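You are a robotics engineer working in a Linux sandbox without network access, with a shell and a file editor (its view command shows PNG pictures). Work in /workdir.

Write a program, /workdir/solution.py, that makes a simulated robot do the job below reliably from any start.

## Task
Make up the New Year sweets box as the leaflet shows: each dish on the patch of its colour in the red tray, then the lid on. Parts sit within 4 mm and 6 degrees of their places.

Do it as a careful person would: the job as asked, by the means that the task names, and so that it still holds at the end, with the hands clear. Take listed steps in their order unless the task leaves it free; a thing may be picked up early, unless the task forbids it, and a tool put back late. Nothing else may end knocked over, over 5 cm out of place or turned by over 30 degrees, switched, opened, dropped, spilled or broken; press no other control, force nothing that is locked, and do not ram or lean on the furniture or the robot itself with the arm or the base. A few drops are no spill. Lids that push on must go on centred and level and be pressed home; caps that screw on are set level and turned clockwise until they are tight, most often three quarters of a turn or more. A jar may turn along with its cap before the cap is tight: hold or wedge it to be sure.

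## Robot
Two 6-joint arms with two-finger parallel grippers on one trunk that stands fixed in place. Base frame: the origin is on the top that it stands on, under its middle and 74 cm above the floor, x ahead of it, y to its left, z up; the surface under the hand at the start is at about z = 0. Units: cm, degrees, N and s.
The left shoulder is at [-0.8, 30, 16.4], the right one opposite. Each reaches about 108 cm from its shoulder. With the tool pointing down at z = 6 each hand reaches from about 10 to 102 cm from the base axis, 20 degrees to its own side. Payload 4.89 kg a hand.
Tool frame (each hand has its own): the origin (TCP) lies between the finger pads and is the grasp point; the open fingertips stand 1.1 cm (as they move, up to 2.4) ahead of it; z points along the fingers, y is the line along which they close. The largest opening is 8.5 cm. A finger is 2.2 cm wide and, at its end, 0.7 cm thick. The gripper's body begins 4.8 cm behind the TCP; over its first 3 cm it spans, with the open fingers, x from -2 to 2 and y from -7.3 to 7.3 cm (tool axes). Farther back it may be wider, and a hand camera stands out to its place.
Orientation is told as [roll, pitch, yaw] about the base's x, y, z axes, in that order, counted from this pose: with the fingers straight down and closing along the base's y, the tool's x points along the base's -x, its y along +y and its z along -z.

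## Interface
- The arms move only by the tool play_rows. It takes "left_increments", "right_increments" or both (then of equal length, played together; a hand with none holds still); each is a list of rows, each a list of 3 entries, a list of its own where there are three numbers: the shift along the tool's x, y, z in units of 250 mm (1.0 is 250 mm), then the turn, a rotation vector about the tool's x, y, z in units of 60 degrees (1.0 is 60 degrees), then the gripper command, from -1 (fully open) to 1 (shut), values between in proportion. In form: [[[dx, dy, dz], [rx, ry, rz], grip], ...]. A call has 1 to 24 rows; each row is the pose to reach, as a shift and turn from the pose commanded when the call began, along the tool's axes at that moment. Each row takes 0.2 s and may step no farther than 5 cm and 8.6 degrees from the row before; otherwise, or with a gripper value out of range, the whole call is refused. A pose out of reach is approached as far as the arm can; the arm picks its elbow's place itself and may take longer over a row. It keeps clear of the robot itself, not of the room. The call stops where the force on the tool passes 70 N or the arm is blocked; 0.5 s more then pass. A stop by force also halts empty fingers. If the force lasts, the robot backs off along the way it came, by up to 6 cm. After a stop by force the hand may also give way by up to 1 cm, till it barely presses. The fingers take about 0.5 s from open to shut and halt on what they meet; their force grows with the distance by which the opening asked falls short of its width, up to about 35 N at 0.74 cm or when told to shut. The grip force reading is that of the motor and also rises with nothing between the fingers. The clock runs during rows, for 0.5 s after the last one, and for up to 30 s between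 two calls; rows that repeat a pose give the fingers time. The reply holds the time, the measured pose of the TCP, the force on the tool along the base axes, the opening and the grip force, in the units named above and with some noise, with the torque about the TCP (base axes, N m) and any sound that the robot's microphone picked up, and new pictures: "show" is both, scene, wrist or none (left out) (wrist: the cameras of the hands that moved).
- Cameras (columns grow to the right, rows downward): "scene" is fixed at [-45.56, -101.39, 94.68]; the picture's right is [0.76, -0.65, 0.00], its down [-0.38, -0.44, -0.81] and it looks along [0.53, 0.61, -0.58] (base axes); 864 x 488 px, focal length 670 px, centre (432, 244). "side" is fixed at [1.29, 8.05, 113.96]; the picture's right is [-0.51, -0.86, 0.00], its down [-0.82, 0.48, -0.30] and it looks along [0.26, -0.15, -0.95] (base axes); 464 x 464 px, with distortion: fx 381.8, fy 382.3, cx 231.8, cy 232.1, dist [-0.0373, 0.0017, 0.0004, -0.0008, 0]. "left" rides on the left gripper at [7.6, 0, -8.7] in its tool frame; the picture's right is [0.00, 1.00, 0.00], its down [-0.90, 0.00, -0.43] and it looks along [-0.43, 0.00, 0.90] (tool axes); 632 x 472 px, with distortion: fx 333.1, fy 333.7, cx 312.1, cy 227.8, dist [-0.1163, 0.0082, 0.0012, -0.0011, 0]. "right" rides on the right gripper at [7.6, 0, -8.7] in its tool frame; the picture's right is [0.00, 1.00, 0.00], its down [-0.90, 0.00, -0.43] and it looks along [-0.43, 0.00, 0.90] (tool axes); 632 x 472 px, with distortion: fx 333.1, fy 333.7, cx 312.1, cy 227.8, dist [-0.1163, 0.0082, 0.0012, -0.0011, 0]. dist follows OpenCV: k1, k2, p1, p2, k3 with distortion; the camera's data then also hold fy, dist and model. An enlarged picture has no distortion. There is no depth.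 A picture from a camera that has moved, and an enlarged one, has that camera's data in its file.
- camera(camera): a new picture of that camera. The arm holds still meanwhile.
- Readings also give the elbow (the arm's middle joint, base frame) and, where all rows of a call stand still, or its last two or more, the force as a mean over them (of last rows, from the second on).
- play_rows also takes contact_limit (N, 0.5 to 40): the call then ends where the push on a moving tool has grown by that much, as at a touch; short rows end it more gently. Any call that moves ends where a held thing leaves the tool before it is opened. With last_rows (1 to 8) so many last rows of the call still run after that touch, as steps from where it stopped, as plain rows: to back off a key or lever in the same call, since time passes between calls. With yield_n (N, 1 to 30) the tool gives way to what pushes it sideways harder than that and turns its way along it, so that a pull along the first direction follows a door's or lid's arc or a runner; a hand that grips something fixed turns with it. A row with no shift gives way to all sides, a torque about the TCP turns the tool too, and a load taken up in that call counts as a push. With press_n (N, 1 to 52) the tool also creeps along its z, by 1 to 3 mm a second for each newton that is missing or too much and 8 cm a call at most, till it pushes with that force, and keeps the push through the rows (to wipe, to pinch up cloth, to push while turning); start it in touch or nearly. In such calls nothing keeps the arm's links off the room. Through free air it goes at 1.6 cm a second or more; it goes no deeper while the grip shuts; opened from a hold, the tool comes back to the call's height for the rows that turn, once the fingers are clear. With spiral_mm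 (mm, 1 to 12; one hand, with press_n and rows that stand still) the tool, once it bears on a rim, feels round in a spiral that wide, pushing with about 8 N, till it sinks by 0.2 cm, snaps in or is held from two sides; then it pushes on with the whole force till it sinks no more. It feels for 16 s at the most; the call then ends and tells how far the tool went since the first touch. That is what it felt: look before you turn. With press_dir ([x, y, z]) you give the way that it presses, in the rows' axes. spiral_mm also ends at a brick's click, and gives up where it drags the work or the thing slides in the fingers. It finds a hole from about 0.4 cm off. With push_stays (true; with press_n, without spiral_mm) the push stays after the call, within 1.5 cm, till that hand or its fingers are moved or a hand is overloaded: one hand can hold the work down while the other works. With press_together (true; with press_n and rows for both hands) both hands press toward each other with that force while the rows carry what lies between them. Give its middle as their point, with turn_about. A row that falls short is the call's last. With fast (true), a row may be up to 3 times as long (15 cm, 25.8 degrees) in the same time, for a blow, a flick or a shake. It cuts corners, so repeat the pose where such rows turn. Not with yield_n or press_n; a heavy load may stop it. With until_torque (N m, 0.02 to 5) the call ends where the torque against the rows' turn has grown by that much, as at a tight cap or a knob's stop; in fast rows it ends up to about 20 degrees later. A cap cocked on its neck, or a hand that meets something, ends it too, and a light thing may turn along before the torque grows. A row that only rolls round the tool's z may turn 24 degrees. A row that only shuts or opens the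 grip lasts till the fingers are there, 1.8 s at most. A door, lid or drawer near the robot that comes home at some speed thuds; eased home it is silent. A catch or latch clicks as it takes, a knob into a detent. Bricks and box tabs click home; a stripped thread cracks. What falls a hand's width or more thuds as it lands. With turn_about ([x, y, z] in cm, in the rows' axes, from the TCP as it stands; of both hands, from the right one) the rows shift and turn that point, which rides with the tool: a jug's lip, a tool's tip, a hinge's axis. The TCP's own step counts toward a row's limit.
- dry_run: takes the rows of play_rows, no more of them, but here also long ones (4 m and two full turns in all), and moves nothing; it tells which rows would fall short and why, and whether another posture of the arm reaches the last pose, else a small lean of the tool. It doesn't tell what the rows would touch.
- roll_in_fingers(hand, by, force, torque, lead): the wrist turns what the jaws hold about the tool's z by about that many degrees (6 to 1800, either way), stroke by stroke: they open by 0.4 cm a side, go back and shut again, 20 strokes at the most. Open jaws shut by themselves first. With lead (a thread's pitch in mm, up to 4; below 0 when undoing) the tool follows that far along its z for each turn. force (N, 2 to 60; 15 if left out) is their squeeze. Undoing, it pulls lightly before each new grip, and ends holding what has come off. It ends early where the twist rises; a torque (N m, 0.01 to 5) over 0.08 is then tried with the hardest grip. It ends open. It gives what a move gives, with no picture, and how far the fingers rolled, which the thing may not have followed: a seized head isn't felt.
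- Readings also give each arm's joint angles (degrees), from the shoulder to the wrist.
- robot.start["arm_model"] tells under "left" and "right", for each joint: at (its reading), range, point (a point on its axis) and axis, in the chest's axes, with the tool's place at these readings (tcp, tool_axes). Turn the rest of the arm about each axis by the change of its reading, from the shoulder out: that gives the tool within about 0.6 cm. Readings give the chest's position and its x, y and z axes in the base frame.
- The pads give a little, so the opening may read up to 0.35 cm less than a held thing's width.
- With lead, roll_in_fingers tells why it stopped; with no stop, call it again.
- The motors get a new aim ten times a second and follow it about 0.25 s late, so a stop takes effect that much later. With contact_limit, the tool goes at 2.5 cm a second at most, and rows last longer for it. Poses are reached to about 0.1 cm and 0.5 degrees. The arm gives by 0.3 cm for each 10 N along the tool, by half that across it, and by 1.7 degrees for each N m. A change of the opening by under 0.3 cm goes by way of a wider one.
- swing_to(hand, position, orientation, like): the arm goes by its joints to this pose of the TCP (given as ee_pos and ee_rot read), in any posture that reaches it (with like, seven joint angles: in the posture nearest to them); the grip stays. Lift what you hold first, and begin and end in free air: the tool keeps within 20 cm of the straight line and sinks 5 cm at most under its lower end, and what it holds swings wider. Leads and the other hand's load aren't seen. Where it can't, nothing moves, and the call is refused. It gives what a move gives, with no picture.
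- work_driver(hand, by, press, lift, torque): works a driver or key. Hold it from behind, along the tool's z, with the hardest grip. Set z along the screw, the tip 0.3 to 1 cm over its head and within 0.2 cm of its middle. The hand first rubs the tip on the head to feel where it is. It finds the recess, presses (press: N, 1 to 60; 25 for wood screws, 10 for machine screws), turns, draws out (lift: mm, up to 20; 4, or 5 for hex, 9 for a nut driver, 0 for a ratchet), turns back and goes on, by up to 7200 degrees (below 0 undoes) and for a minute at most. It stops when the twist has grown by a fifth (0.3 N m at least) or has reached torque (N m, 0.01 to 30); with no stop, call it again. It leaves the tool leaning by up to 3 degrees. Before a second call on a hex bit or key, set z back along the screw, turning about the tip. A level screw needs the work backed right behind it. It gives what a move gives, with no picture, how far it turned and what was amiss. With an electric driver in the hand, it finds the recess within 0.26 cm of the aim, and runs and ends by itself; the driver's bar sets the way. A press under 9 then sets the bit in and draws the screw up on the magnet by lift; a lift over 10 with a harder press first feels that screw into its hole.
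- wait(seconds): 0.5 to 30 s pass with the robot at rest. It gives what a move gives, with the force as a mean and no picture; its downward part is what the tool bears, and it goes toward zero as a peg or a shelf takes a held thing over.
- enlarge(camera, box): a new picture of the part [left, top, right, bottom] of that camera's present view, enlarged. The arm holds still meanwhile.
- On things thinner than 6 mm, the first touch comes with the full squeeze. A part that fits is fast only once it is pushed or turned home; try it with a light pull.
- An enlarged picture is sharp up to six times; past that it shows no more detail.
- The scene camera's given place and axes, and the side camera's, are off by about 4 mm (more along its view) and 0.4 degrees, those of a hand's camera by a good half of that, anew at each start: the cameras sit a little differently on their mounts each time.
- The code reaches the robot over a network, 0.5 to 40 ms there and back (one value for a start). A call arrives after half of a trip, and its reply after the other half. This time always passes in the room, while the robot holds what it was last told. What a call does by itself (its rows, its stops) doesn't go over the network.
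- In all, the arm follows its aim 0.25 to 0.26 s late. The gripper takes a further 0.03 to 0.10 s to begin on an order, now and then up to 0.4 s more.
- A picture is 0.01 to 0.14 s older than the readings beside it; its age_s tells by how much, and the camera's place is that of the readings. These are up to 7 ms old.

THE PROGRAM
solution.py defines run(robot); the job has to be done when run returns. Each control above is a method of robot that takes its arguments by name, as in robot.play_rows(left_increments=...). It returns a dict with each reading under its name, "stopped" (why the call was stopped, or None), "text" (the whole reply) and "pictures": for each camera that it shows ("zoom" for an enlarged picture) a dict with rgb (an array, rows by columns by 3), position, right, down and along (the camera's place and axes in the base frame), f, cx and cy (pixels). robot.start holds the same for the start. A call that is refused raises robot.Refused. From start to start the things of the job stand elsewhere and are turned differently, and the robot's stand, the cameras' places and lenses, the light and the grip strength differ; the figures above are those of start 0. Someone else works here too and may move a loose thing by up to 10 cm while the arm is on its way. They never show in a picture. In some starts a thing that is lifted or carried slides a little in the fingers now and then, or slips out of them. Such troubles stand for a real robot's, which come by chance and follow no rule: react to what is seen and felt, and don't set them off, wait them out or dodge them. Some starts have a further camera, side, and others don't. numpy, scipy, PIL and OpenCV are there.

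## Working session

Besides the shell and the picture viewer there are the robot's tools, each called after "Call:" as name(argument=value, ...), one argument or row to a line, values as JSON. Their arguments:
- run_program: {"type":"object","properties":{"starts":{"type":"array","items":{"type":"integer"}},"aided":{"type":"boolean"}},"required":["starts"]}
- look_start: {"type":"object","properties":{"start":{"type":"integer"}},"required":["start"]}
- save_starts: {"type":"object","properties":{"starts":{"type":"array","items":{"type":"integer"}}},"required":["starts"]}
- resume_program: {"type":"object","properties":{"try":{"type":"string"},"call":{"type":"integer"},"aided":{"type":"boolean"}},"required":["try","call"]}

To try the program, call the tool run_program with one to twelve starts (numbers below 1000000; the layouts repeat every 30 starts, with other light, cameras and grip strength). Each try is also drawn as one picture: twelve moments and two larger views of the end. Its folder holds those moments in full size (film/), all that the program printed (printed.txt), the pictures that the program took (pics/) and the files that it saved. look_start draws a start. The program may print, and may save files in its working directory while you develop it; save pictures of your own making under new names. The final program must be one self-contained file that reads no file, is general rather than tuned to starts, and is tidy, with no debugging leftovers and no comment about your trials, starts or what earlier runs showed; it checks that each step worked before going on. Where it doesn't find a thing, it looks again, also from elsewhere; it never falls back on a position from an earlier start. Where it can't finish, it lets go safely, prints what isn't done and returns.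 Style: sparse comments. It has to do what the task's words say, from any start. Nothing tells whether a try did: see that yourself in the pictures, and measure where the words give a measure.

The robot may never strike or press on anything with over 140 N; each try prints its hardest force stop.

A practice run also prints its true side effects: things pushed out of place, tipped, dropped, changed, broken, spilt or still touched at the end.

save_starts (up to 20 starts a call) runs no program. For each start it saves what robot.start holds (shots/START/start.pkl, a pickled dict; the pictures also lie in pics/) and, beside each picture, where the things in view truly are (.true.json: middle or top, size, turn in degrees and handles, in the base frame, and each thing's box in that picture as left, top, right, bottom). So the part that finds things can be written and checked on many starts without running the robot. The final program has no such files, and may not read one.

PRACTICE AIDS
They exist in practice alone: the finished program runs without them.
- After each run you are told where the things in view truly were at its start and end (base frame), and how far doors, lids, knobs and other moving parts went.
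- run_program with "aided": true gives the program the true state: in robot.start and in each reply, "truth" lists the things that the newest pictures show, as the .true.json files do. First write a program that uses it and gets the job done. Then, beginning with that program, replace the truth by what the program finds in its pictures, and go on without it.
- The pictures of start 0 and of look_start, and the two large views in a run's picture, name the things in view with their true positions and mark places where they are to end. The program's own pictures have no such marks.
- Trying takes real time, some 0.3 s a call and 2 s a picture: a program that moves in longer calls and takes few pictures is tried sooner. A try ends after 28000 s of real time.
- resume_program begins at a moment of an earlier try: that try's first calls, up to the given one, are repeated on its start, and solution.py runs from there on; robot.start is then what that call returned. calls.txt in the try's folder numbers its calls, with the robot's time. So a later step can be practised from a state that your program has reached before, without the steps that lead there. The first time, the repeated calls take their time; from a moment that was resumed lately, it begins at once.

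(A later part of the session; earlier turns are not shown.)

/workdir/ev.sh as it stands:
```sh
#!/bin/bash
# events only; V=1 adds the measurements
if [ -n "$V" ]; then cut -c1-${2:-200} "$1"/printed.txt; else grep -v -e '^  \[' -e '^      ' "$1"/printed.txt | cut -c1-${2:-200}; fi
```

Call:
run_program(
  starts=[8,22],
  aided=true,
)

```text
start 8: the program ran to its end; ended at 228 s after 144 calls; force stops 0; side effects: w petal purple is still touched; picture: runs/018_start8/film.png
truly, at the start (base frame, cm): pink petal dish middle [12.5, -25.1, 1.9], turned -16.0 degrees; yellow petal dish middle [23.5, 22.1, 1.9], turned 155.0 degrees; green petal dish middle [37.9, 11.5, 1.9], turned -104.0 degrees; blue petal dish middle [19.9, -42.9, 1.9], turned -172.0 degrees; purple petal dish middle [48.5, 22.6, 1.9], turned -44.0 degrees; round centre dish middle [32.7, 36.9, 1.9], turned -136.0 degrees; gift tray lid middle [41.9, -31.7, 3.6], turned -88.0 degrees; leaflet middle [62.4, -8.0, 13.3], turned -90.0 degrees; matcha biscuit pack middle [34.2, -85.9, 1.1], turned -84.0 degrees; round gift tray middle [32.0, -8.0, 1.1], turned -90.0 degrees; matcha biscuit pack middle [45.3, -85.8, 1.1], turned -99.0 degrees; strawberry biscuit pack middle [23.6, -85.6, 1.1], turned -79.0 degrees
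truly, at the end (base frame, cm): pink petal dish middle [12.5, -25.1, 1.9], turned -16.0 degrees; yellow petal dish middle [23.5, 22.1, 1.9], turned 155.0 degrees; green petal dish middle [37.9, 11.5, 1.9], turned -104.0 degrees; blue petal dish middle [19.9, -42.9, 1.9], turned -172.0 degrees; purple petal dish middle [34.2, -13.6, 2.7], turned -70.0 degrees; round centre dish middle [32.7, 36.9, 1.9], turned -136.0 degrees; gift tray lid middle [41.9, -31.7, 3.6], turned -88.0 degrees; round gift tray middle [32.4, -8.2, 1.1], turned -90.0 degrees; leaflet middle [62.4, -8.0, 13.3], turned -90.0 degrees
.   -0.02  0.01] yaw 0.5 tilt 0.2/0
  [35] t=214 call 131 look left place/down/measure_hold [ 33.9 -13.6   7.2] gap 5.61
      held purple change [-0.03 -0.04  0.02] 0.3 vs seat [-0.11 -0.07  2.67] yaw -0.2 tilt 0.4 tray [31.99 -7.93] 0.2  ERR [-0.04  0.03 -0.03] yaw -0.0 tilt 0.4/0
aim -0.1 0 0 from [-0.12  0.01  2.13  0.31] to [-0.01  0.04  0.14 -0.19] False
  [36] t=220 call 136 look left place/down/measure_hold [ 34.  -13.6   4.6] gap 5.61
      held purple change [-0.   -0.01  0.03] 0.2 vs seat [ 0.02 -0.    0.17] yaw -0.4 tilt 0.4 tray [31.98 -7.88] 0.4  ERR [-0.05 -0.02  0.07] yaw 0.0 tilt 0.4/0
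side 0.7 0 [0.59 0.02 0.31 0.12] False [-1.1, 2.8, -0.1]
  [37] t=222 call 138 look left advance/place/measure_hold [ 34.2 -14.2   4.8] gap 5.61
    TRAY moved by 0.58 0.1  ERR [0.01 0.07 0.  ] yaw 0.3 tilt 0.0/0
      held purple change [ 0.02  0.04 -0.05] 0.3 vs seat [0.02 0.03 0.26] yaw 0.2 tilt 0.4 tray [32.21 -8.43] 0.3  ERR [ 0.    0.04 -0.04] yaw 0.6 tilt 0.4/0
      touch left to [ 33.94 -13.37   4.78] at [ 34.04 -13.85   4.76] ['contact_limit'] F [-0.6, 0.5, -1.0] M [-0.04, -0.05, 0.0] gap 5.61 stopped in row 3 (left hand): the force on the tool changed by as much []
side -0.8 0 [-0.3  -0.04  0.23 -0.15] True [-0.6, 0.5, -1.0]
  [38] t=224 call 140 look left advance/place/measure_hold [ 34.  -13.8   4.8] gap 5.61
      held purple change [ 0.   -0.03  0.03] 0.1 vs seat [ 0.04 -0.07  0.26] yaw -0.3 tilt 0.2 tray [32.09 -8.11] 0.5  ERR [0.01 0.02 0.06] yaw 0.1 tilt 0.2/1
side 0 0.9 [0.02 0.89 0.27 0.08] False [-2.8, -2.4, 0.0]
  [39] t=226 call 142 look left advance/place/measure_hold [ 35.  -13.5   4.8] gap 5.61
    TRAY moved by 0.65 1.4  ERR [-0.08  0.01  0.  ] yaw -0.1 tilt 0.0/0
      held purple change [ 0.01  0.01 -0.02] 0.2 vs seat [-0.05  0.11  0.25] yaw -1.4 tilt 0.2 tray [32.72 -7.99] 1.9  ERR [-0.07 -0.06  0.05] yaw 0.5 tilt 0.2/1
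      touch left to [ 34.02 -13.92   4.77] at [ 34.31 -13.74   4.69] ['contact_limit'] F [-0.1, 0.7, -0.4] M [0.0, 0.01, 0.0] gap 5.61 stopped in row 3 (left hand): the force on the tool changed by as much []
side 0 -0.9 [-0.09 -0.55  0.17 -0.21] True [-0.1, 0.7, -0.4]
  [40] t=228 call 144 look left advance/place/measure_hold [ 34.3 -13.7   4.7] gap 5.61
    TRAY moved by 0.41 1.3  ERR [-0.07  0.1   0.  ] yaw 0.6 tilt 0.0/0
      held purple change [-0.02 -0.01  0.02] 0.2 vs seat [-0.08 -0.01  0.19] yaw 1.1 tilt 0.3 tray [32.33 -8.1 ] 0.6  ERR [-0.02 -0.05 -0.01] yaw -0.4 tilt 0.3/0
real 402 s cpu 92 s looks 41

start 22: the program ran to its end; ended at 237 s after 165 calls; force stops 0; side effects: w petal purple is still touched; picture: runs/018_start22/film.png
truly, at the start (base frame, cm): pink petal dish middle [21.8, -24.5, 1.9], turned 104.0 degrees; yellow petal dish middle [26.9, 43.1, 1.9], turned 34.0 degrees; green petal dish middle [33.9, 20.2, 1.9], turned 126.0 degrees; blue petal dish middle [23.6, -43.4, 1.9], turned 178.0 degrees; purple petal dish middle [38.0, 33.1, 1.9], turned -162.0 degrees; round centre dish middle [53.0, 43.1, 1.9], turned -42.0 degrees; gift tray lid middle [49.5, -36.1, 3.6], turned 101.0 degrees; leaflet middle [58.7, 9.3, 13.3], turned -89.0 degrees; round gift tray middle [32.0, 2.0, 1.1], turned -90.0 degrees
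truly, at the end (base frame, cm): pink petal dish middle [21.8, -24.5, 1.9], turned 104.0 degrees; yellow petal dish middle [26.9, 43.1, 1.9], turned 34.0 degrees; green petal dish middle [33.9, 20.2, 1.9], turned 126.0 degrees; blue petal dish middle [23.6, -43.4, 1.9], turned 178.0 degrees; purple petal dish middle [33.8, -3.6, 2.9], turned -72.0 degrees; round centre dish middle [53.0, 43.1, 1.9], turned -42.0 degrees; gift tray lid middle [49.5, -36.1, 3.6], turned 101.0 degrees; round gift tray middle [32.2, 1.9, 1.1], turned -90.0 degrees; leaflet middle [58.7, 9.3, 13.3], turned -89.0 degrees
.0, -0.2, -1.2] M [0.0, 0.0, 0.02] gap 5.6 stopped in row 6 (left hand): the force on the tool changed by as much []
aim -0.1 0 0 from [-0.18 -0.    2.09 -0.26] to [ 0.08 -0.03  0.66 -0.27] True
  [41] t=230 call 157 look left place/down/measure_hold [33.8 -3.8  5.1] gap 5.6
      held purple change [-0.01 -0.02 -0.  ] 0.3 vs seat [-0.03 -0.08  0.66] yaw -0.3 tilt 0.2 tray [32.07  1.97] 0.1  ERR [0.03 0.05 0.06] yaw -0.2 tilt 0.2/0
      touch left to [34.06 -4.49  4.69] at [33.81 -3.87  4.96] ['contact_limit'] F [0.0, 0.4, -1.9] M [-0.01, -0.03, 0.01] gap 5.6 stopped in row 2 (left hand): the force on the tool changed by as much []
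side 0.7 0 [ 0.   -0.05  0.52 -0.34] True [0.0, 0.4, -1.9]
  [42] t=231 call 159 look left advance/place/measure_hold [33.8 -3.9  5. ] gap 5.6
      held purple change [ 0.04 -0.04 -0.02] 0.3 vs seat [-0.11 -0.09  0.5 ] yaw -0.3 tilt 0.2 tray [32.1   1.82] 0.2  ERR [ 0.04 -0.03  0.01] yaw -0.1 tilt 0.2/0
      touch left to [33.67 -3.17  4.71] at [33.93 -3.76  4.96] ['contact_limit'] F [-0.7, 0.3, -0.4] M [0.02, 0.0, -0.01] gap 5.6 stopped in row 3 (left hand): the force on the tool changed by as much []
side -0.8 0 [-0.15  0.08  0.5   0.26] True [-0.7, 0.3, -0.4]
  [43] t=233 call 161 look left advance/place/measure_hold [33.9 -3.8  5. ] gap 5.6
      held purple change [-0.01  0.03 -0.03] 0.2 vs seat [0.01 0.03 0.48] yaw 0.1 tilt 0.2 tray [32.11  2.01] 0.3  ERR [-0.01 -0.01  0.08] yaw 0.3 tilt 0.2/0
      touch left to [34.76 -3.47  4.73] at [34.01 -3.66  4.95] ['contact_limit'] F [0.3, 0.5, -1.1] M [0.0, -0.02, 0.01] gap 5.6 stopped in row 3 (left hand): the force on the tool changed by as much []
side 0 0.9 [-0.05  0.13  0.47 -0.04] True [0.3, 0.5, -1.1]
  [44] t=235 call 163 look left advance/place/measure_hold [34.  -3.7  5. ] gap 5.6
      held purple change [-0.01  0.03 -0.  ] 0.2 vs seat [-0.04 -0.15  0.46] yaw -0.4 tilt 0.3 tray [32.35  2.11] 0.8  ERR [-0.01  0.01  0.07] yaw 0.4 tilt 0.3/0
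      touch left to [33.33 -3.96  4.74] at [33.78 -3.82  4.89] ['contact_limit'] F [-0.5, 0.4, -0.7] M [0.0, 0.01, 0.02] gap 5.6 stopped in row 3 (left hand): the force on the tool changed by as much []
side 0 -0.9 [ 0.03 -0.42  0.4  -0.41] True [-0.5, 0.4, -0.7]
  [45] t=237 call 165 look left advance/place/measure_hold [33.8 -3.8  4.9] gap 5.6
      held purple change [-0.02 -0.01  0.03] 0.1 vs seat [-0.03 -0.16  0.43] yaw 0.3 tilt 0.3 tray [32.18  2.01] 0.2  ERR [ 0.05 -0.03  0.04] yaw 0.4 tilt 0.3/0
real 412 s cpu 85 s looks 46
```

```bash
cd /workdir; for s in 8 22; do grep -A2 -e '^aim' -e '^side' runs/018_start$s/printed.txt | grep -e '^aim' -e '^side' -e held -e TRAY | sed -e 's/change.*vs seat//' -e 's/ERR.*//' | cut -c1-130; echo; done; ./ev.sh runs/018_start22 150 | head -30
```

```text
aim -0.15 0 0 from [-0.12  0.04  2.15 -0.01] to [-0.13 -0.04  0.22 -0.01] False
      held purple  [-0.14  0.03  0.14] yaw 0.0 tilt 0.2 tray [31.9  -7.94] 0.1  
aim 0.1 0 0 from [ 0.08 -0.02  2.1   0.06] to [ 0.05 -0.05  0.98  0.06] True
      held purple  [ 0.02 -0.02  0.99] yaw -0.1 tilt 0.2 tray [31.97 -7.98] 0.2  
aim 0.2 0 0 from [ 0.23 -0.04  2.07  0.1 ] to [ 0.17 -0.06  1.22  0.1 ] True
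      held purple  [ 0.15 -0.04  1.2 ] yaw -0.1 tilt 0.2 tray [31.97 -7.98] 0.1  
aim -0.3 0 0 from [-0.25  0.03  2.12  0.18] to [-0.23 -0.03  0.67 -0.02] True
      held purple  [-0.22  0.01  0.61] yaw -0.1 tilt 0.5 tray [31.96 -7.99] -0.0  
aim -0.45 0 0 from [-0.43 -0.02  2.06 -0.08] to [-0.38 -0.    0.92 -0.08] True
      held purple  [-0.38  0.02  0.89] yaw -0.1 tilt 0.3 tray [31.96 -7.99] -0.0  
aim -0.1 0.25 0 from [-0.1   0.17  2.15  0.19] to [-0.06  0.16  0.63  0.19] True
      held purple  [-0.08  0.17  0.63] yaw 0.0 tilt 0.3 tray [31.98 -7.96] 0.1  
aim -0.1 -0.25 0 from [-0.15 -0.28  2.12 -0.26] to [-0.05 -0.18  0.28  0.14] False
      held purple  [-0.03 -0.18  0.27] yaw -0.0 tilt 0.4 tray [31.97 -7.96] 0.1  
aim -0.1 0 2.5 from [-0.15 -0.01  2.08  2.34] to [-0.06 -0.02  0.24  2.44] True
      held purple  [-0.05 -0.03  0.21] yaw 2.2 tilt 0.2 tray [32.   -7.94] 0.3  
aim -0.1 0 0 from [-0.12  0.01  2.13  0.31] to [-0.01  0.04  0.14 -0.19] False
      held purple  [ 0.02 -0.    0.17] yaw -0.4 tilt 0.4 tray [31.98 -7.88] 0.4  
side 0.7 0 [0.59 0.02 0.31 0.12] False [-1.1, 2.8, -0.1]
    TRAY moved by 0.58 0.1  
side -0.8 0 [-0.3  -0.04  0.23 -0.15] True [-0.6, 0.5, -1.0]
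      held purple  [ 0.04 -0.07  0.26] yaw -0.3 tilt 0.2 tray [32.09 -8.11] 0.5  
side 0 0.9 [0.02 0.89 0.27 0.08] False [-2.8, -2.4, 0.0]
    TRAY moved by 0.65 1.4  
side 0 -0.9 [-0.09 -0.55  0.17 -0.21] True [-0.1, 0.7, -0.4]
    TRAY moved by 0.41 1.3  

aim -0.15 0 0 from [-0.03 -0.03  2.13 -0.31] to [-0.12 -0.01  0.1   0.29] False
      held purple  [-0.12 -0.02  0.13] yaw 0.3 tilt 0.1 tray [31.98  2.07] 0.2  
aim 0.1 0 0 from [ 0.04 -0.01  2.18  0.23] to [ 0.07  0.01  0.85 -0.27] True
      held purple  [0.04 0.02 0.84] yaw -0.1 tilt 0.1 tray [32.02  2.05] -0.1  
aim 0.2 0 0 from [ 0.2  -0.01  2.06  0.25] to [0.14 0.07 1.18 0.25] True
      held purple  [0.1  0.05 1.18] yaw 0.2 tilt 0.4 tray [32.04  2.06] -0.0  
aim -0.3 0 0 from [-0.25  0.02  2.1  -0.14] to [-0.31 -0.08  0.83 -0.14] True
      held purple  [-0.3  -0.1   0.82] yaw -0.1 tilt 0.4 tray [32.    2.05] -0.1  
aim -0.45 0 0 from [-0.43 -0.07  2.13 -0.11] to [-0.38  0.05  0.93 -0.11] True
      held purple  [-0.38  0.    0.96] yaw -0.1 tilt 0.1 tray [32.04  2.05] -0.2  
aim -0.1 0.25 0 from [-0.03  0.27  2.07  0.25] to [-0.14  0.19  0.78 -0.05] True
      held purple  [-0.14  0.17  0.79] yaw 0.0 tilt 0.4 tray [32.02  2.07] 0.0  
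aim -0.1 -0.25 0 from [-0.07 -0.24  2.07 -0.33] to [-0.02 -0.27  1.03  0.17] True
      held purple  [-0.05 -0.25  1.01] yaw 0.3 tilt 0.6 tray [32.01  2.05] -0.1  
aim -0.1 0 2.5 from [-0.11 -0.    2.14  2.5 ] to [-0.05  0.02  0.98  3.  ] True
      held purple  [-0.02  0.03  1.03] yaw 2.8 tilt 0.2 tray [32.01  2.04] 0.2  
aim -0.1 0 0 from [-0.18 -0.    2.09 -0.26] to [ 0.08 -0.03  0.66 -0.27] True
      held purple  [-0.03 -0.08  0.66] yaw -0.3 tilt 0.2 tray [32.07  1.97] 0.1  
side 0.7 0 [ 0.   -0.05  0.52 -0.34] True [0.0, 0.4, -1.9]
      held purple  [-0.11 -0.09  0.5 ] yaw -0.3 tilt 0.2 tray [32.1   1.82] 0.2  
side -0.8 0 [-0.15  0.08  0.5   0.26] True [-0.7, 0.3, -0.4]
      held purple  [0.01 0.03 0.48] yaw 0.1 tilt 0.2 tray [32.11  2.01] 0.3  
side 0 0.9 [-0.05  0.13  0.47 -0.04] True [0.3, 0.5, -1.1]
      held purple  [-0.04 -0.15  0.46] yaw -0.4 tilt 0.3 tray [32.35  2.11] 0.8  
side 0 -0.9 [ 0.03 -0.42  0.4  -0.41] True [-0.5, 0.4, -0.7]
      held purple  [-0.03 -0.16  0.43] yaw 0.3 tilt 0.3 tray [32.18  2.01] 0.2  

survey [] t=2
calibrate [] t=40
   tray [32.04  2.02]  ERR [ 0.04  0.02 -0.  ] yaw -0.0 tilt 0.0/0 leaflet [49.23  8.77] corner [74. 61.] [array([ 0.14,  0.24, -0.43, -0.1 ,  0.08, -
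pick ['purple'] t=94
the purple part lies otherwise than it had been seen
pick ['purple'] t=124
the purple part lies otherwise than it had been seen
pick ['purple'] t=128
place ['left', 'purple'] t=142
    play left to [46.   32.    9.58] at [46.18 31.66  9.39] [] F [0.2, -0.8, -1.1] M [-0.04, 0.01, -0.01] gap 5.6  []
aim -0.15 0 0 from [-0.03 -0.03  2.13 -0.31] to [-0.12 -0.01  0.1   0.29] False
aim 0.1 0 0 from [ 0.04 -0.01  2.18  0.23] to [ 0.07  0.01  0.85 -0.27] True
aim 0.2 0 0 from [ 0.2  -0.01  2.06  0.25] to [0.14 0.07 1.18 0.25] True
aim -0.3 0 0 from [-0.25  0.02  2.1  -0.14] to [-0.31 -0.08  0.83 -0.14] True
aim -0.45 0 0 from [-0.43 -0.07  2.13 -0.11] to [-0.38  0.05  0.93 -0.11] True
aim -0.1 0.25 0 from [-0.03  0.27  2.07  0.25] to [-0.14  0.19  0.78 -0.05] True
aim -0.1 -0.25 0 from [-0.07 -0.24  2.07 -0.33] to [-0.02 -0.27  1.03  0.17] True
aim -0.1 0 2.5 from [-0.11 -0.    2.14  2.5 ] to [-0.05  0.02  0.98  3.  ] True
aim -0.1 0 0 from [-0.18 -0.    2.09 -0.26] to [ 0.08 -0.03  0.66 -0.27] True
side 0.7 0 [ 0.   -0.05  0.52 -0.34] True [0.0, 0.4, -1.9]
side -0.8 0 [-0.15  0.08  0.5   0.26] True [-0.7, 0.3, -0.4]
side 0 0.9 [-0.05  0.13  0.47 -0.04] True [0.3, 0.5, -1.1]
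side 0 -0.9 [ 0.03 -0.42  0.4  -0.41] True [-0.5, 0.4, -0.7]
real 412 s cpu 85 s looks 46
```

```bash
cd /workdir && wc -l src/*.py && cat src/1_common.py
```

```text
  166 src/1_common.py
  445 src/2_vision.py
  320 src/3_motion.py
  497 src/4_job.py
   92 src/dev.py
   20 src/probe.py
   14 src/resume.py
   29 src/stub_vision.py
 1583 total
"""Makes up the New Year sweets box: five petal dishes, the centre dish, the lid.

Lengths are in cm. Poses are 4x4 matrices in the base frame; a part's frame has its
origin in its underside, and a petal's x axis points away from the tray's centre.
"""
import collections
import functools
import itertools

import cv2
import numpy as np
from scipy.spatial.distance import cdist
from scipy.spatial.transform import Rotation

PETALS = ("purple", "yellow", "pink", "blue", "green")
ROUND = ("centre", "lid")
ORDER = PETALS + ROUND
CELLS = {"pink": 0, "yellow": 72, "green": 144, "blue": -144, "purple": -72}

DISH_H, RIM_W, CENTRE_R = 3.8, 0.27, 2.9
PETAL_IN, PETAL_MID, PETAL_OUT, PETAL_INSET = 3.47, 6.0, 8.8, 0.3
HALF_CELL = np.radians(36)
TRAY_R, FLOOR_Z, WALL_Z = 10.3, 0.6, 2.2
LID_R, LID_H, DISC_R, DISC_Z, KNOB_R, KNOB_Z = 9.8, 4.4, 2.02, 4.8, 1.35, 7.2
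CARD_W, CARD_D, CARD_H, CARD_SLOPE = 42.0, 19.3, 26.5, 0.5

DOWN = np.diag([-1.0, 1.0, -1.0, 1.0])
FULL_GAP = 8.5
CAMERA_AT, CAMERA_RAY = np.array([7.6, 0, -8.7]), np.array([-0.2, 0, 0.98])


class Failed(Exception):
    """A step did not work out; it may be tried anew."""


def shift(x=0.0, y=0.0, z=0.0):
    T = np.eye(4)
    T[:3, 3] = x, y, z
    return T


def turn(axes, degrees):
    T = np.eye(4)
    T[:3, :3] = Rotation.from_euler(axes, degrees, degrees=True).as_matrix()
    return T


def twist(v):
    """Pose from a shift and a rotation vector in degrees; a stack of them from a stack."""
    v = np.asarray(v, float)
    T = np.zeros(v.shape[:-1] + (4, 4))
    T[..., :3, :3] = Rotation.from_rotvec(v[..., 3:], degrees=True).as_matrix()
    T[..., :3, 3], T[..., 3, 3] = v[..., :3], 1
    return T


def apply(T, points):
    """The points moved by a pose, or by each of a stack of poses."""
    origin = T[:3, 3] if T.ndim == 2 else T[:, None, :3, 3]
    return np.asarray(points, float) @ np.swapaxes(T[..., :3, :3], -1, -2) + origin


def wrap(degrees):
    return (degrees + 180) % 360 - 180


def yaw_of(T):
    return np.degrees(np.arctan2(T[1, 0], T[0, 0]))


def tilt_of(T):
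    return np.degrees(np.arccos(min(1.0, abs(T[2, 2]))))


def apart(A, B):
    """Distance and angle between two poses."""
    angle = Rotation.from_matrix(A[:3, :3].T @ B[:3, :3]).magnitude()
    return np.linalg.norm(A[:3, 3] - B[:3, 3]), np.degrees(angle)


def at_height(T, z):
    return shift(z=z - T[2, 3]) @ T


def turned_like(T, other):
    """The same pose of a round thing, turned about its own axis to match the other."""
    return T @ turn("z", yaw_of(np.linalg.inv(T) @ other))


def to_segment(points, a, b):
    d = b - a
    t = np.clip(((points - a) * d).sum(-1) / (d * d).sum(-1), 0, 1)
    return np.linalg.norm(points - a - t[..., None] * d, axis=-1)


def tip_reach(gap):
    """How far the fingertips stand ahead of the TCP."""
    return float(np.interp(gap, [0, 2.5, 4.2, 5.6, 6.8, 8.5], [2.37, 2.4, 2.25, 1.97, 1.66, 1.08]))


def circle(radius, z, count):
    """Points and outward normals."""
    a = np.arange(count) * 2 * np.pi / count
    normals = np.stack([np.cos(a), np.sin(a), 0 * a], 1)
    return radius * normals + [0, 0, z], normals


def sector(inner, outer, inset, z, step, trim=0.0):
    """Points and outward normals round a fifth of a ring, its sides moved in by inset."""
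    points, normals = [], []
    for radius, sign in ((inner, -1), (outer, 1)):
        half = HALF_CELL - np.arcsin(inset / radius) - trim / radius
        a = np.linspace(-half, half, int(2 * half * radius / step) + 2)
        out = np.stack([np.cos(a), np.sin(a), 0 * a], 1)
        points.append(radius * out)
        normals.append(sign * out)
    for sign in (-1, 1):
        along = np.array([np.cos(HALF_CELL), sign * np.sin(HALF_CELL), 0])
        out = np.array([-np.sin(HALF_CELL), sign * np.cos(HALF_CELL), 0])
        r = np.linspace(inner + trim, outer - trim, int((outer - inner) / step) + 2)
        points.append(r[:, None] * along - inset * out)
        normals.append(np.tile(out, (len(r), 1)))
    return np.vstack(points) + [0, 0, z], np.vstack(normals)


@functools.cache
def outline(name, z, step=0.4, inward=0.0, trim=0.0):
    """Points and outward normals round a part, in its own frame."""
    if name in PETALS:
        points, normals = sector(PETAL_IN + inward, PETAL_OUT - inward,
                                 PETAL_INSET + inward, z, step, trim)
        return points - [PETAL_MID, 0, 0], normals
    radius = (CENTRE_R if name == "centre" else LID_R) - inward
    return circle(radius, z, int(2 * np.pi * radius / step))


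def cell_of(name):
    """Where a part belongs, in the tray's frame."""
    floor = shift(z=FLOOR_Z)
    return floor @ turn("z", CELLS[name]) @ shift(PETAL_MID) if name in PETALS else floor


def to_solid(*outside):
    """Distance to a body, from the distances to its faces."""
    outside = np.array(outside)
    return np.linalg.norm(np.maximum(outside, 0), axis=0) + np.minimum(outside.max(0), 0)


def to_thing(name, pose, points):
    x, y, z = np.moveaxis(apply(np.linalg.inv(pose), points), -1, 0)
    r = np.hypot(x, y)
    if name in PETALS:
        x = x + PETAL_MID
        r = np.hypot(x, y)
        side = np.abs(y) * np.cos(HALF_CELL) - x * np.sin(HALF_CELL) + PETAL_INSET
        return to_solid(np.maximum(PETAL_IN - r, side), r - PETAL_OUT, z - DISH_H)
    if name == "centre":
        return to_solid(r - CENTRE_R, z - DISH_H)
    if name == "lid":
        return np.minimum(to_solid(r - LID_R, z - LID_H), to_solid(r - 3.0, z - KNOB_Z))
    if name == "tray":
        return to_solid(r - TRAY_R, z - WALL_Z)
    if name == "corner":
        return np.minimum(-x, -y) + 1.5
    face = (CARD_SLOPE * z - x) / np.hypot(1, CARD_SLOPE)
    return to_solid(np.abs(y) - CARD_W / 2, np.maximum(face, z - CARD_H), x - CARD_D) - 1.0
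```

```bash
cd /workdir && cat src/4_job.py
```

```text
# ---------------------------------------------------------------- the job

HOVER, ROOM, CARRY, GATE = 7.5, 0.35, 5.7, 7.5
TRIES = 14
# Places to look from, for the left hand: x, y, z, pitch, yaw.
STATIONS = ([(38, 31, 34, 0, 0), (34, 12, 34, 0, 0), (26, 12, 32, 30, 0), (36, 33, 32, 35, 0)],
            [(44, 40, 34, 0, 20), (50, 26, 36, 0, 0), (20, 12, 32, 30, 40), (32, 24, 32, 30, -40)])
# Looks at the tray: distance, yaw.
SIGHTS = ([(36, 0), (22, -70), (22, 0), (22, 70)], [(30, 40), (24, 110), (30, -40), (24, -110)],
          [(40, 20), (26, -20), (26, 90), (26, -90)])


def width_of(name):
    return 5.6 if name in PETALS else 2 * (CENTRE_R if name == "centre" else KNOB_R)


def approach_gap(name):
    return width_of(name) + (2.4 if name == "lid" else 1.6)


def grips_of(name):
    """Tool poses, in a part's frame, that take hold of it."""
    if name in PETALS:
        return np.array([shift(0.05, 0, 3.87) @ turn("z", yaw) @ DOWN for yaw in (90, -90)])
    height = 4.7 if name == "centre" else 7.6
    return np.array([shift(z=height) @ turn("z", yaw) @ DOWN for yaw in range(90, 450, 15)])


def attitudes(leans):
    """Tool orientations and how far each is from the plain upright one."""
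    poses, costs = [], []
    for lean in leans:
        for towards in np.radians(range(0, 360, 30) if lean else [0]):
            tipped = twist([0, 0, 0, -lean * np.sin(towards), lean * np.cos(towards), 0])
            for yaw in range(-150, 180, 30):
                poses.append(tipped @ turn("z", yaw) @ DOWN)
                costs.append(lean + abs(yaw) / 5)
    return np.array(poses), np.array(costs)


def lowest_tip(attitude):
    """The point of the shut fingers that touches down first, in the tool frame."""
    corners = np.array([(x, y, tip_reach(0)) for x in (-1.0, 1.0) for y in (-0.6, 0.6)])
    heights = apply(attitude, corners)[:, 2]
    return corners[heights < heights.min() + 0.1].mean(0)


class Job:
    def __init__(self, robot):
        readings = dict(robot.start)
        self.arms = [Arm(robot, readings, name) for name in ("left", "right")]
        self.arms[0].other, self.arms[1].other = self.arms[1], self.arms[0]
        self.things = {"corner": shift(*np.max([arm.extent() for arm in self.arms], axis=0))}
        self.seen_from = {}
        self.done = set()

    def without(self, name):
        return {key: pose for key, pose in self.things.items() if key != name}

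    def seat(self, name, like):
        """Where a part belongs; a round one keeps the turn that it has."""
        seat = self.things["tray"] @ cell_of(name)
        return seat if name in PETALS else shift(*seat[:3, 3]) @ turn("z", yaw_of(like))

    def seated(self, name):
        pose = self.things[name]
        distance, angle = apart(pose, self.seat(name, pose))
        return distance < (1.0 if name == "lid" else 0.36) and angle < 4.5 and not askew(name, pose, self.things)

    # ------------------------------------------------------------ getting about

    def park(self, arm):
        if apart(arm.pose, arm.rest)[0] > 2 and not arm.travel(arm.rest, self.things):
            raise Failed(f"the {arm.name} arm finds no way back")

    def go(self, arm, goal, level=12.0, then=()):
        """Takes the hand and its load to the goal, if there is a way."""
        self.park(arm.other)
        return arm.travel(goal, self.without(arm.holds), level, then)

    def arms_for(self, name):
        """Both arms, the handier one for a thing first."""
        y = self.things[name][1, 3] if name in self.things else 0
        return sorted(self.arms, key=lambda arm: -arm.side * y - 8 * (apart(arm.pose, arm.rest)[0] > 2))

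    # ------------------------------------------------------------ looking

    def follow_tray(self, view):
        """Keeps up with the tray, which slides when it is pushed; tells whether the view shows it."""
        tray, lid = self.things.get("tray"), self.things.get("lid")
        pose, merit = None, 0
        if tray is not None:
            if lid is not None and np.linalg.norm((lid - tray)[:2, 3]) < LID_R:
                return False
            pose, merit = refine("tray", view, tray, [0.3, 0.3, 0, 0, 0, 0.7], self.things)
        if merit < 1:
            pose = find("tray", view, self.things)
        if pose is not None:
            self.things = with_tray_at(pose, self.things)
        return pose is not None

    def note(self, view, target=None, names=ORDER):
        """Brings the things that a view shows up to date; tells whether it shows the target."""
        found = self.follow_tray(view) and target == "tray"
        for name in names:
            pose = find(name, view, self.things, closely=name == target)
            if pose is None:
                continue
            known, distance = self.things.get(name), np.linalg.norm(pose[:3, 3] - view.eye)
            if known is not None and name in ROUND:
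                pose = turned_like(pose, known)
            closer = name not in self.done and distance < self.seen_from.get(name, np.inf) + 3
            if name == target or known is None or closer or apart(known, pose)[0] > 1.5:
                self.things[name], self.seen_from[name] = pose, distance
            found |= name == target
        return found

    def tour(self, arms):
        """Views from a round of places high over the table."""
        for stations, arm in itertools.product(STATIONS, arms):
            for x, y, z, pitch, yaw in stations:
                goal = shift(x, y * arm.side, z) @ turn("yz", (pitch, yaw * arm.side)) @ DOWN
                if self.go(arm, goal, level=32.0):
                    yield arm.look()

    def survey(self):
        """Finds the tray, the parts, the leaflet and the table's far corner; returns the views."""
        views = []
        for view in self.tour(self.arms):
            views.append(view)
            self.note(view)
            self.things["corner"] = shift(*np.maximum(self.things["corner"][:2, 3], table_corner(view)))
            if len(views) >= 7:
                leaflet, score = find_leaflet(views)
                if score > 0.8:
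                    self.things["leaflet"] = leaflet
                if self.things.keys() >= {"tray", "leaflet", *ORDER}:
                    break
        for name in ("tray", "leaflet"):
            if name not in self.things:
                raise Failed(f"the {name} was not found")
        return views

    def calibrate(self, views):
        """Finds how the hands' cameras sit, and just where the tray is, from several sides."""
        for sights in SIGHTS:
            for arm in self.arms_for("tray"):
                for distance, yaw in sights:
                    aim = CAMERA_AT + distance * CAMERA_RAY
                    goal = shift(*self.things["tray"][:3, 3]) @ turn("z", yaw * arm.side) @ DOWN @ shift(*-aim)
                    if self.go(arm, goal):
                        views.append(arm.look())
                        self.note(views[-1])
            fits = [(view, find("tray", view, self.things)) for view in views]
            views = [view for view, pose in fits if pose is not None and apart(pose, self.things["tray"])[0] < 1.5]
            if all(sum(view.hand == arm.name for view in views) >= 4 for arm in self.arms):
                mounts, tray, merit = fit_mounts(views, self.things["tray"])
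                if merit > 0.35:
                    self.things["tray"] = tray
                    for arm in self.arms:
                        arm.mount = mounts[arm.name]
                    return
        raise Failed("the tray could not be measured")

    def viewpoints(self, arm, name, distance):
        """Tool poses with a clear sight of the thing, the plainest first, each from another side."""
        poses, costs = attitudes((0, 15, 30, 45))
        ray = CAMERA_AT + np.outer(np.linspace(0.2, 1, 9) * distance, CAMERA_RAY)
        poses = shift(*self.things[name][:3, 3] + [0, 0, 2.0]) @ poses @ shift(*-ray[-1])
        sight = np.c_[ray, np.linspace(1, 4.5, 9)][:-3]
        room = arm.clearance(poses, self.without(name), load=sight)
        chosen = []
        for i in np.argsort(costs):
            if room[i] > 0.8 and all(apart(poses[i], pose)[1] > 55 for pose in chosen):
                chosen.append(poses[i])
        return chosen

    def inspect(self, name):
        """Has a close look at a part, from several sides if need be; searches the table if it has gone."""
        for search_first in (name not in self.things, True):
            if search_first and not any(self.note(view, name) for view in self.tour(self.arms_for(name))):
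                break
            for arm in self.arms_for(name):
                near, far = (self.viewpoints(arm, name, distance) for distance in (24, 36))
                for goal in near[:1] + far[:1] + near[1:3]:
                    if self.go(arm, goal) and self.note(arm.look(), name):
                        if self.seen_from[name] > 32:
                            self.closer_look(arm, name)
                        return
        self.things.pop(name, None)
        raise Failed(f"the {name} part was not found")

    def closer_look(self, arm, name):
        if any(self.go(arm, goal) for goal in self.viewpoints(arm, name, 24)[:2]):
            self.note(arm.look(), name)

    def confirm(self, arm, name, within):
        """Looks again; returns the part's pose if it is still about where it was."""
        before = self.things[name]
        if not self.note(arm.look(), name):
            self.inspect(name)
            raise Failed(f"the {name} part was not where it had been seen")
        distance, angle = apart(before, self.things[name])
        if distance > within or angle > 8 * within:
            raise Failed(f"the {name} part lies otherwise than it had been seen")
        return self.things[name]

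    def review(self):
        """Looks the dishes in the tray over; one that is out of place counts as not done."""
        arm = self.arms_for("tray")[0]
        view = arm.look() if any(self.go(arm, goal) for goal in self.viewpoints(arm, "tray", 30)) else None
        for name in sorted(self.done):
            if view is None or not self.note(view, name, [name]) or not self.seated(name):
                self.inspect(name)
                if not self.seated(name):
                    self.done.remove(name)

    # ------------------------------------------------------------ planning

    def grip_room(self, arm, name, pose):
        """For each grip on a part lying so: the room where it is taken and where it is set down."""
        others = self.without(name)
        taken, seat = pose @ grips_of(name), self.seat(name, pose) @ grips_of(name)
        room = [arm.clearance(taken @ shift(z=-z), others, approach_gap(name)) for z in (0, 3, HOVER)]
        loose = {key: at for key, at in others.items() if key not in self.done and key != "tray"}
        room += [arm.clearance(shift(z=z) @ seat, loose, width_of(name) + 0.8) for z in (0, HOVER)]
        return np.min(room, axis=0)

    def grip_plans(self, name):
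        """The hands and grips that have room, the best first."""
        plans, pose = [], self.things[name]
        for rank, arm in enumerate(self.arms_for(name)):
            for grip, room in zip(grips_of(name), self.grip_room(arm, name, pose)):
                turned = sum(abs(yaw_of(T @ grip @ DOWN)) for T in (pose, self.seat(name, pose)))
                if room > ROOM:
                    plans.append((turned / 180 + rank - min(room, 2.0), arm, grip))
        return [plan[1:] for plan in sorted(plans, key=lambda plan: plan[0])]

    def slide_goals(self, name):
        """Shifts after which the part lies level or can be gripped, the best first."""
        pose, others = self.things[name], self.without(name)
        if tilt_of(pose) > 3:
            downhill = pose[:3, 2] * [1, 1, 0] / np.hypot(*pose[:2, 2])
            return [downhill * (0.8 if apart(pose, self.seat(name, pose))[0] < 1.8 else 3.5)]
        edge = part_balls(name, pose)[:, :3]

        def free(step):
            points = edge + step
            room = [to_thing(key, at, points) for key, at in others.items()] + [to_mast(points)]
            room += [np.linalg.norm((points - arm.shoulder)[:, :2], axis=1) - 7.8 for arm in self.arms]
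            return np.min(room) - 0.3

        goals, need = [], min(1.0, free(0) - 0.1)
        for heading in np.radians(range(0, 360, 15)):
            direction = np.array([np.cos(heading), np.sin(heading), 0])
            for length in range(2, 26, 2):
                x, y, _ = pose[:3, 3] + length * direction
                room = free(length * direction)
                if room < need or x < min(8, pose[0, 3]) or x > 56 or abs(y) > max(46, abs(pose[1, 3])):
                    break
                arm = self.arms[int(y < 0)]
                room = min(room, self.grip_room(arm, name, shift(*length * direction) @ pose).max())
                if room > ROOM + 0.5 and length > 3:
                    goals.append((length / 4 - min(room, 2.5), length * direction))
                    if room > 2.5:
                        break
        return [step for _, step in sorted(goals, key=lambda goal: goal[0])]

    def slide_plans(self, name):
        """Ways to draw a part along by its top: the hand, its pose at the touch, the shift."""
        others = self.without(name)
        top = self.things[name] @ shift(0.3 * (name in PETALS), 0, KNOB_Z if name == "lid" else DISH_H)
        poses, costs = attitudes((0, 15, 25, 35, 45, 55))
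        poses = np.array([shift(*top[:3, 3]) @ T @ shift(*-lowest_tip(T)) for T in poses])
        steps = self.slide_goals(name)[:8]
        for arm in self.arms_for(name):
            ends = [arm.clearance(T, others, 0.0) for T in (poses, poses @ shift(z=-HOVER))]
            for step in steps:
                along = [arm.clearance(shift(*step * t) @ poses, others, 0.0) for t in (0.3, 0.6, 1)]
                room = np.min(ends + along, axis=0)
                for i in np.argsort(costs / 20 - np.minimum(room, 1.5) * 2)[:2]:
                    if room[i] > 0:
                        yield arm, poses[i], step

    # ------------------------------------------------------------ handling

    def slide(self, name):
        """Draws a part that cannot be gripped to where it can, or off what it leans on."""
        for arm, touch, step in itertools.islice(self.slide_plans(name), 12):
            arm.grip(0.0)
            if self.go(arm, touch @ shift(z=-HOVER), then=[touch, shift(*step) @ touch]):
                break
        else:
            self.inspect(name)
            raise Failed(f"no way to get at the {name} part")
        before = self.things[name][:3, 3]
        touch = shift(*self.confirm(arm, name, 1.2)[:3, 3] - before) @ touch
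        slack = 0.6 + tilt_of(self.things[name]) / 40
        arm.move(shift(z=slack + 0.4) @ touch)
        try:
            if not arm.feel(shift(z=-slack - 0.1) @ touch, 2.5) or abs(arm.pose[2, 3] - touch[2, 3]) > slack:
                raise Failed(f"the top of the {name} part was not felt")
            arm.press(4.0, step)
            self.things[name] = shift(*step) @ self.things[name]
        finally:
            arm.glide(shift(z=1.0) @ arm.pose)
            arm.glide(arm.pose @ shift(z=-HOVER))
        if not self.note(arm.look(), name):
            self.inspect(name)

    def pick(self, name):
        """Lifts the part; returns the arm that holds it, or None if no grip is to be had."""
        for arm, grip in self.grip_plans(name)[:6]:
            arm.grip(approach_gap(name))
            taken = self.things[name] @ grip
            if self.go(arm, taken @ shift(z=-HOVER), then=[taken]):
                break
        else:
            return None
        above = shift(z=grip[2, 3] - (KNOB_Z if name == "lid" else DISH_H) - tip_reach(arm.gap) - 0.6)
        arm.move(self.confirm(arm, name, 1.5) @ grip @ above)
        try:
            taken = self.confirm(arm, name, 0.6) @ grip
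            if arm.clearance([taken], self.without(name))[0] < 0:
                raise Failed(f"no room for the fingers at the {name} part")
            arm.settle(taken @ above, 0.15)
            if arm.feel(taken, 3.0) or apart(arm.pose, taken)[0] > 0.4:
                raise Failed(f"the fingers did not get round the {name} part")
            arm.grip(0.0)
            if abs(arm.gap - width_of(name)) > 0.45:
                raise Failed(f"the fingers did not close on the {name} part")
        except Failed:
            self.let_go(arm, name)
            raise
        arm.holds, arm.held_at = name, np.linalg.inv(grip if name in PETALS else grips_of(name)[0])
        return arm

    def measure_hold(self, arm):
        """Checks that the part is still held, and measures how."""
        name = arm.holds
        if abs(arm.gap - width_of(name)) > 0.6:
            raise Failed(f"the {name} part has slipped in the fingers")
        view = arm.look()
        pose = fit_held(name, view, arm.load, self.things)
        if pose is not None:
            arm.held_at = np.linalg.inv(arm.pose) @ pose
        self.things[name] = arm.load
        self.follow_tray(view)

    def let_go(self, arm, name):
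        arm.holds = None
        if arm.gap > 1.5:
            arm.grip(min(FULL_GAP, max(arm.gap, width_of(name)) + 0.8))
        arm.glide(arm.pose @ shift(z=-HOVER))

    def carry(self, arm, name, seat):
        """Brings the part over its place; a petal comes in low, from outside, where that side is free."""
        over = at_height(seat, CARRY)
        ways = [[over]]
        if name in PETALS and np.linalg.norm((arm.load - seat)[:2, 3]) > GATE / 2:
            low = at_height(seat, WALL_Z + 1.2)
            ways.insert(0, [over @ shift(GATE), low @ shift(GATE), low])
        for way in ways:
            first, *rest = (arm.tool_for(pose) for pose in way)
            if rest and arm.clearance(arm.sample([first] + rest[:-1] + [arm.tool_for(way[-1] @ shift(3))], 3),
                                      self.without(name), load=part_balls(name, arm.held_at)).min() < 0.5:
                continue
            if self.go(arm, first, level=first[2, 3], then=rest + [arm.tool_for(seat)]):
                for pose in way[1:]:
                    self.measure_hold(arm)
                    arm.move(arm.tool_for(pose))
                return
        raise Failed(f"no way to the tray with the {name} part")

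    def place(self, arm, name):
        arm.move(shift(z=1.2) @ arm.pose)
        self.measure_hold(arm)
        seat = self.seat(name, arm.load)
        self.carry(arm, name, seat)
        self.insert(arm, name, seat)
        if name == "lid":
            arm.press(10.0)
        self.things[name] = seat
        self.let_go(arm, name)
        if not self.note(arm.look(), name):
            self.inspect(name)

    def insert(self, arm, name, seat):
        """Lowers the part into its place, feeling round for the way in if it meets a rim."""
        def tool_at(z):
            return arm.tool_for(at_height(seat, z))

        def bottom():
            """The fingers that hold the centre dish have to stay above the petals."""
            tips = (arm.pose - arm.load)[2, 3] - tip_reach(arm.gap)
            return FLOOR_Z + max(0.0, DISH_H + 0.08 - tips) * (name == "centre")

        for _ in range(3):
            self.measure_hold(arm)
            if arm.load[2, 3] > FLOOR_Z + DISH_H:
                arm.settle(tool_at(arm.load[2, 3]), 0.1)
            if arm.load[2, 3] > WALL_Z + 1.5 and not arm.feel(tool_at(WALL_Z + 0.9), 3.0):
                self.measure_hold(arm)
            arm.settle(tool_at(min(arm.load[2, 3], WALL_Z + 0.5)), 0.06)
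            arm.feel(tool_at(bottom() - 0.4 * (name != "centre")), 3.0)
            for _ in range(3):
                self.measure_hold(arm)
                if arm.load[2, 3] < bottom() + 0.25:
                    return
                if arm.load[2, 3] > WALL_Z + 0.3 or name == "centre" or not arm.spiral():
                    break
            arm.move(shift(z=max(1.0, WALL_Z + 0.6 - arm.load[2, 3])) @ arm.pose)
        raise Failed(f"the {name} part does not go down into its place")

    def put_down(self, arm):
        """Sets down what the hand still holds, on the nearest free spot of the table."""
        name = arm.holds
        level = shift(*arm.load[:2, 3]) @ turn("z", yaw_of(arm.load))
        steps = sorted(itertools.product(range(-24, 25, 3), repeat=2), key=np.linalg.norm)
        spots = [shift(*step) @ level for step in steps]
        spots = [arm.tool_for(T) for T in spots if 16 < T[0, 3] < 50 and abs(T[1, 3]) < 40]
        room = arm.clearance(spots, self.without(name), load=part_balls(name, arm.held_at))
        free = [spot for spot, space in zip(spots, room) if space > 1.0]
        any(self.go(arm, shift(z=1.5) @ spot, level=spot[2, 3] + CARRY) for spot in free[:6])
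        arm.feel(shift(z=-0.5 - arm.load[2, 3]) @ arm.pose, 3.0)

    def recover(self, arm):
        """Leaves the hand empty and the part at rest, and finds where that is."""
        name = arm.holds
        try:
            if arm.gap > 1.5:
                self.put_down(arm)
        except Failed as trouble:
            print(trouble)
            if arm.gap > 1.5:
                arm.feel(shift(z=-0.5 - arm.load[2, 3]) @ arm.pose, 3.0)
        finally:
            pose, others = arm.load, self.without(name)
            foot = apply(pose, outline(name, 0.0, 1.0, 0.5)[0])
            falls = [z for z in np.arange(0, pose[2, 3], 0.2)
                     if min(to_thing(key, at, foot - [0, 0, z]).min() for key, at in others.items()) < 0]
            self.things[name] = shift(z=-min(falls, default=pose[2, 3])) @ pose
            self.let_go(arm, name)
        self.inspect(name)

    def advance(self, name):
        """Does the next thing that the part needs."""
        if name not in self.things:
            self.inspect(name)
        if not self.seated(name):
            arm = self.pick(name)
            if arm:
                self.place(arm, name)
            else:
                self.slide(name)
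        if self.seated(name):
            self.done.add(name)
            if name == "centre":
                self.review()

    def work(self):
        for arm in self.arms:
            arm.move(at_height(arm.pose, max(35.0, arm.pose[2, 3])))
        self.calibrate(self.survey())
        tries = collections.Counter()
        while self.left() and tries[self.left()[0]] < TRIES:
            name = self.left()[0]
            tries[name] += 1 if name in self.things else 5
            try:
                for arm in self.arms:
                    if arm.holds:
                        self.recover(arm)
                self.advance(name)
            except Failed as trouble:
                print(trouble)

    def left(self):
        return [name for name in ORDER if name not in self.done]

    def finish(self):
        for arm in self.arms:
            if arm.holds:
                self.recover(arm)
        for arm in self.arms:
            self.park(arm)


def run(robot):
    job = Job(robot)
    for step in (job.work, job.finish):
        try:
            step()
        except (Failed, robot.Refused) as trouble:
            print(trouble)
    print("Not done: " + ", ".join(job.left()) if job.left() else "The sweets box is made up.")
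```

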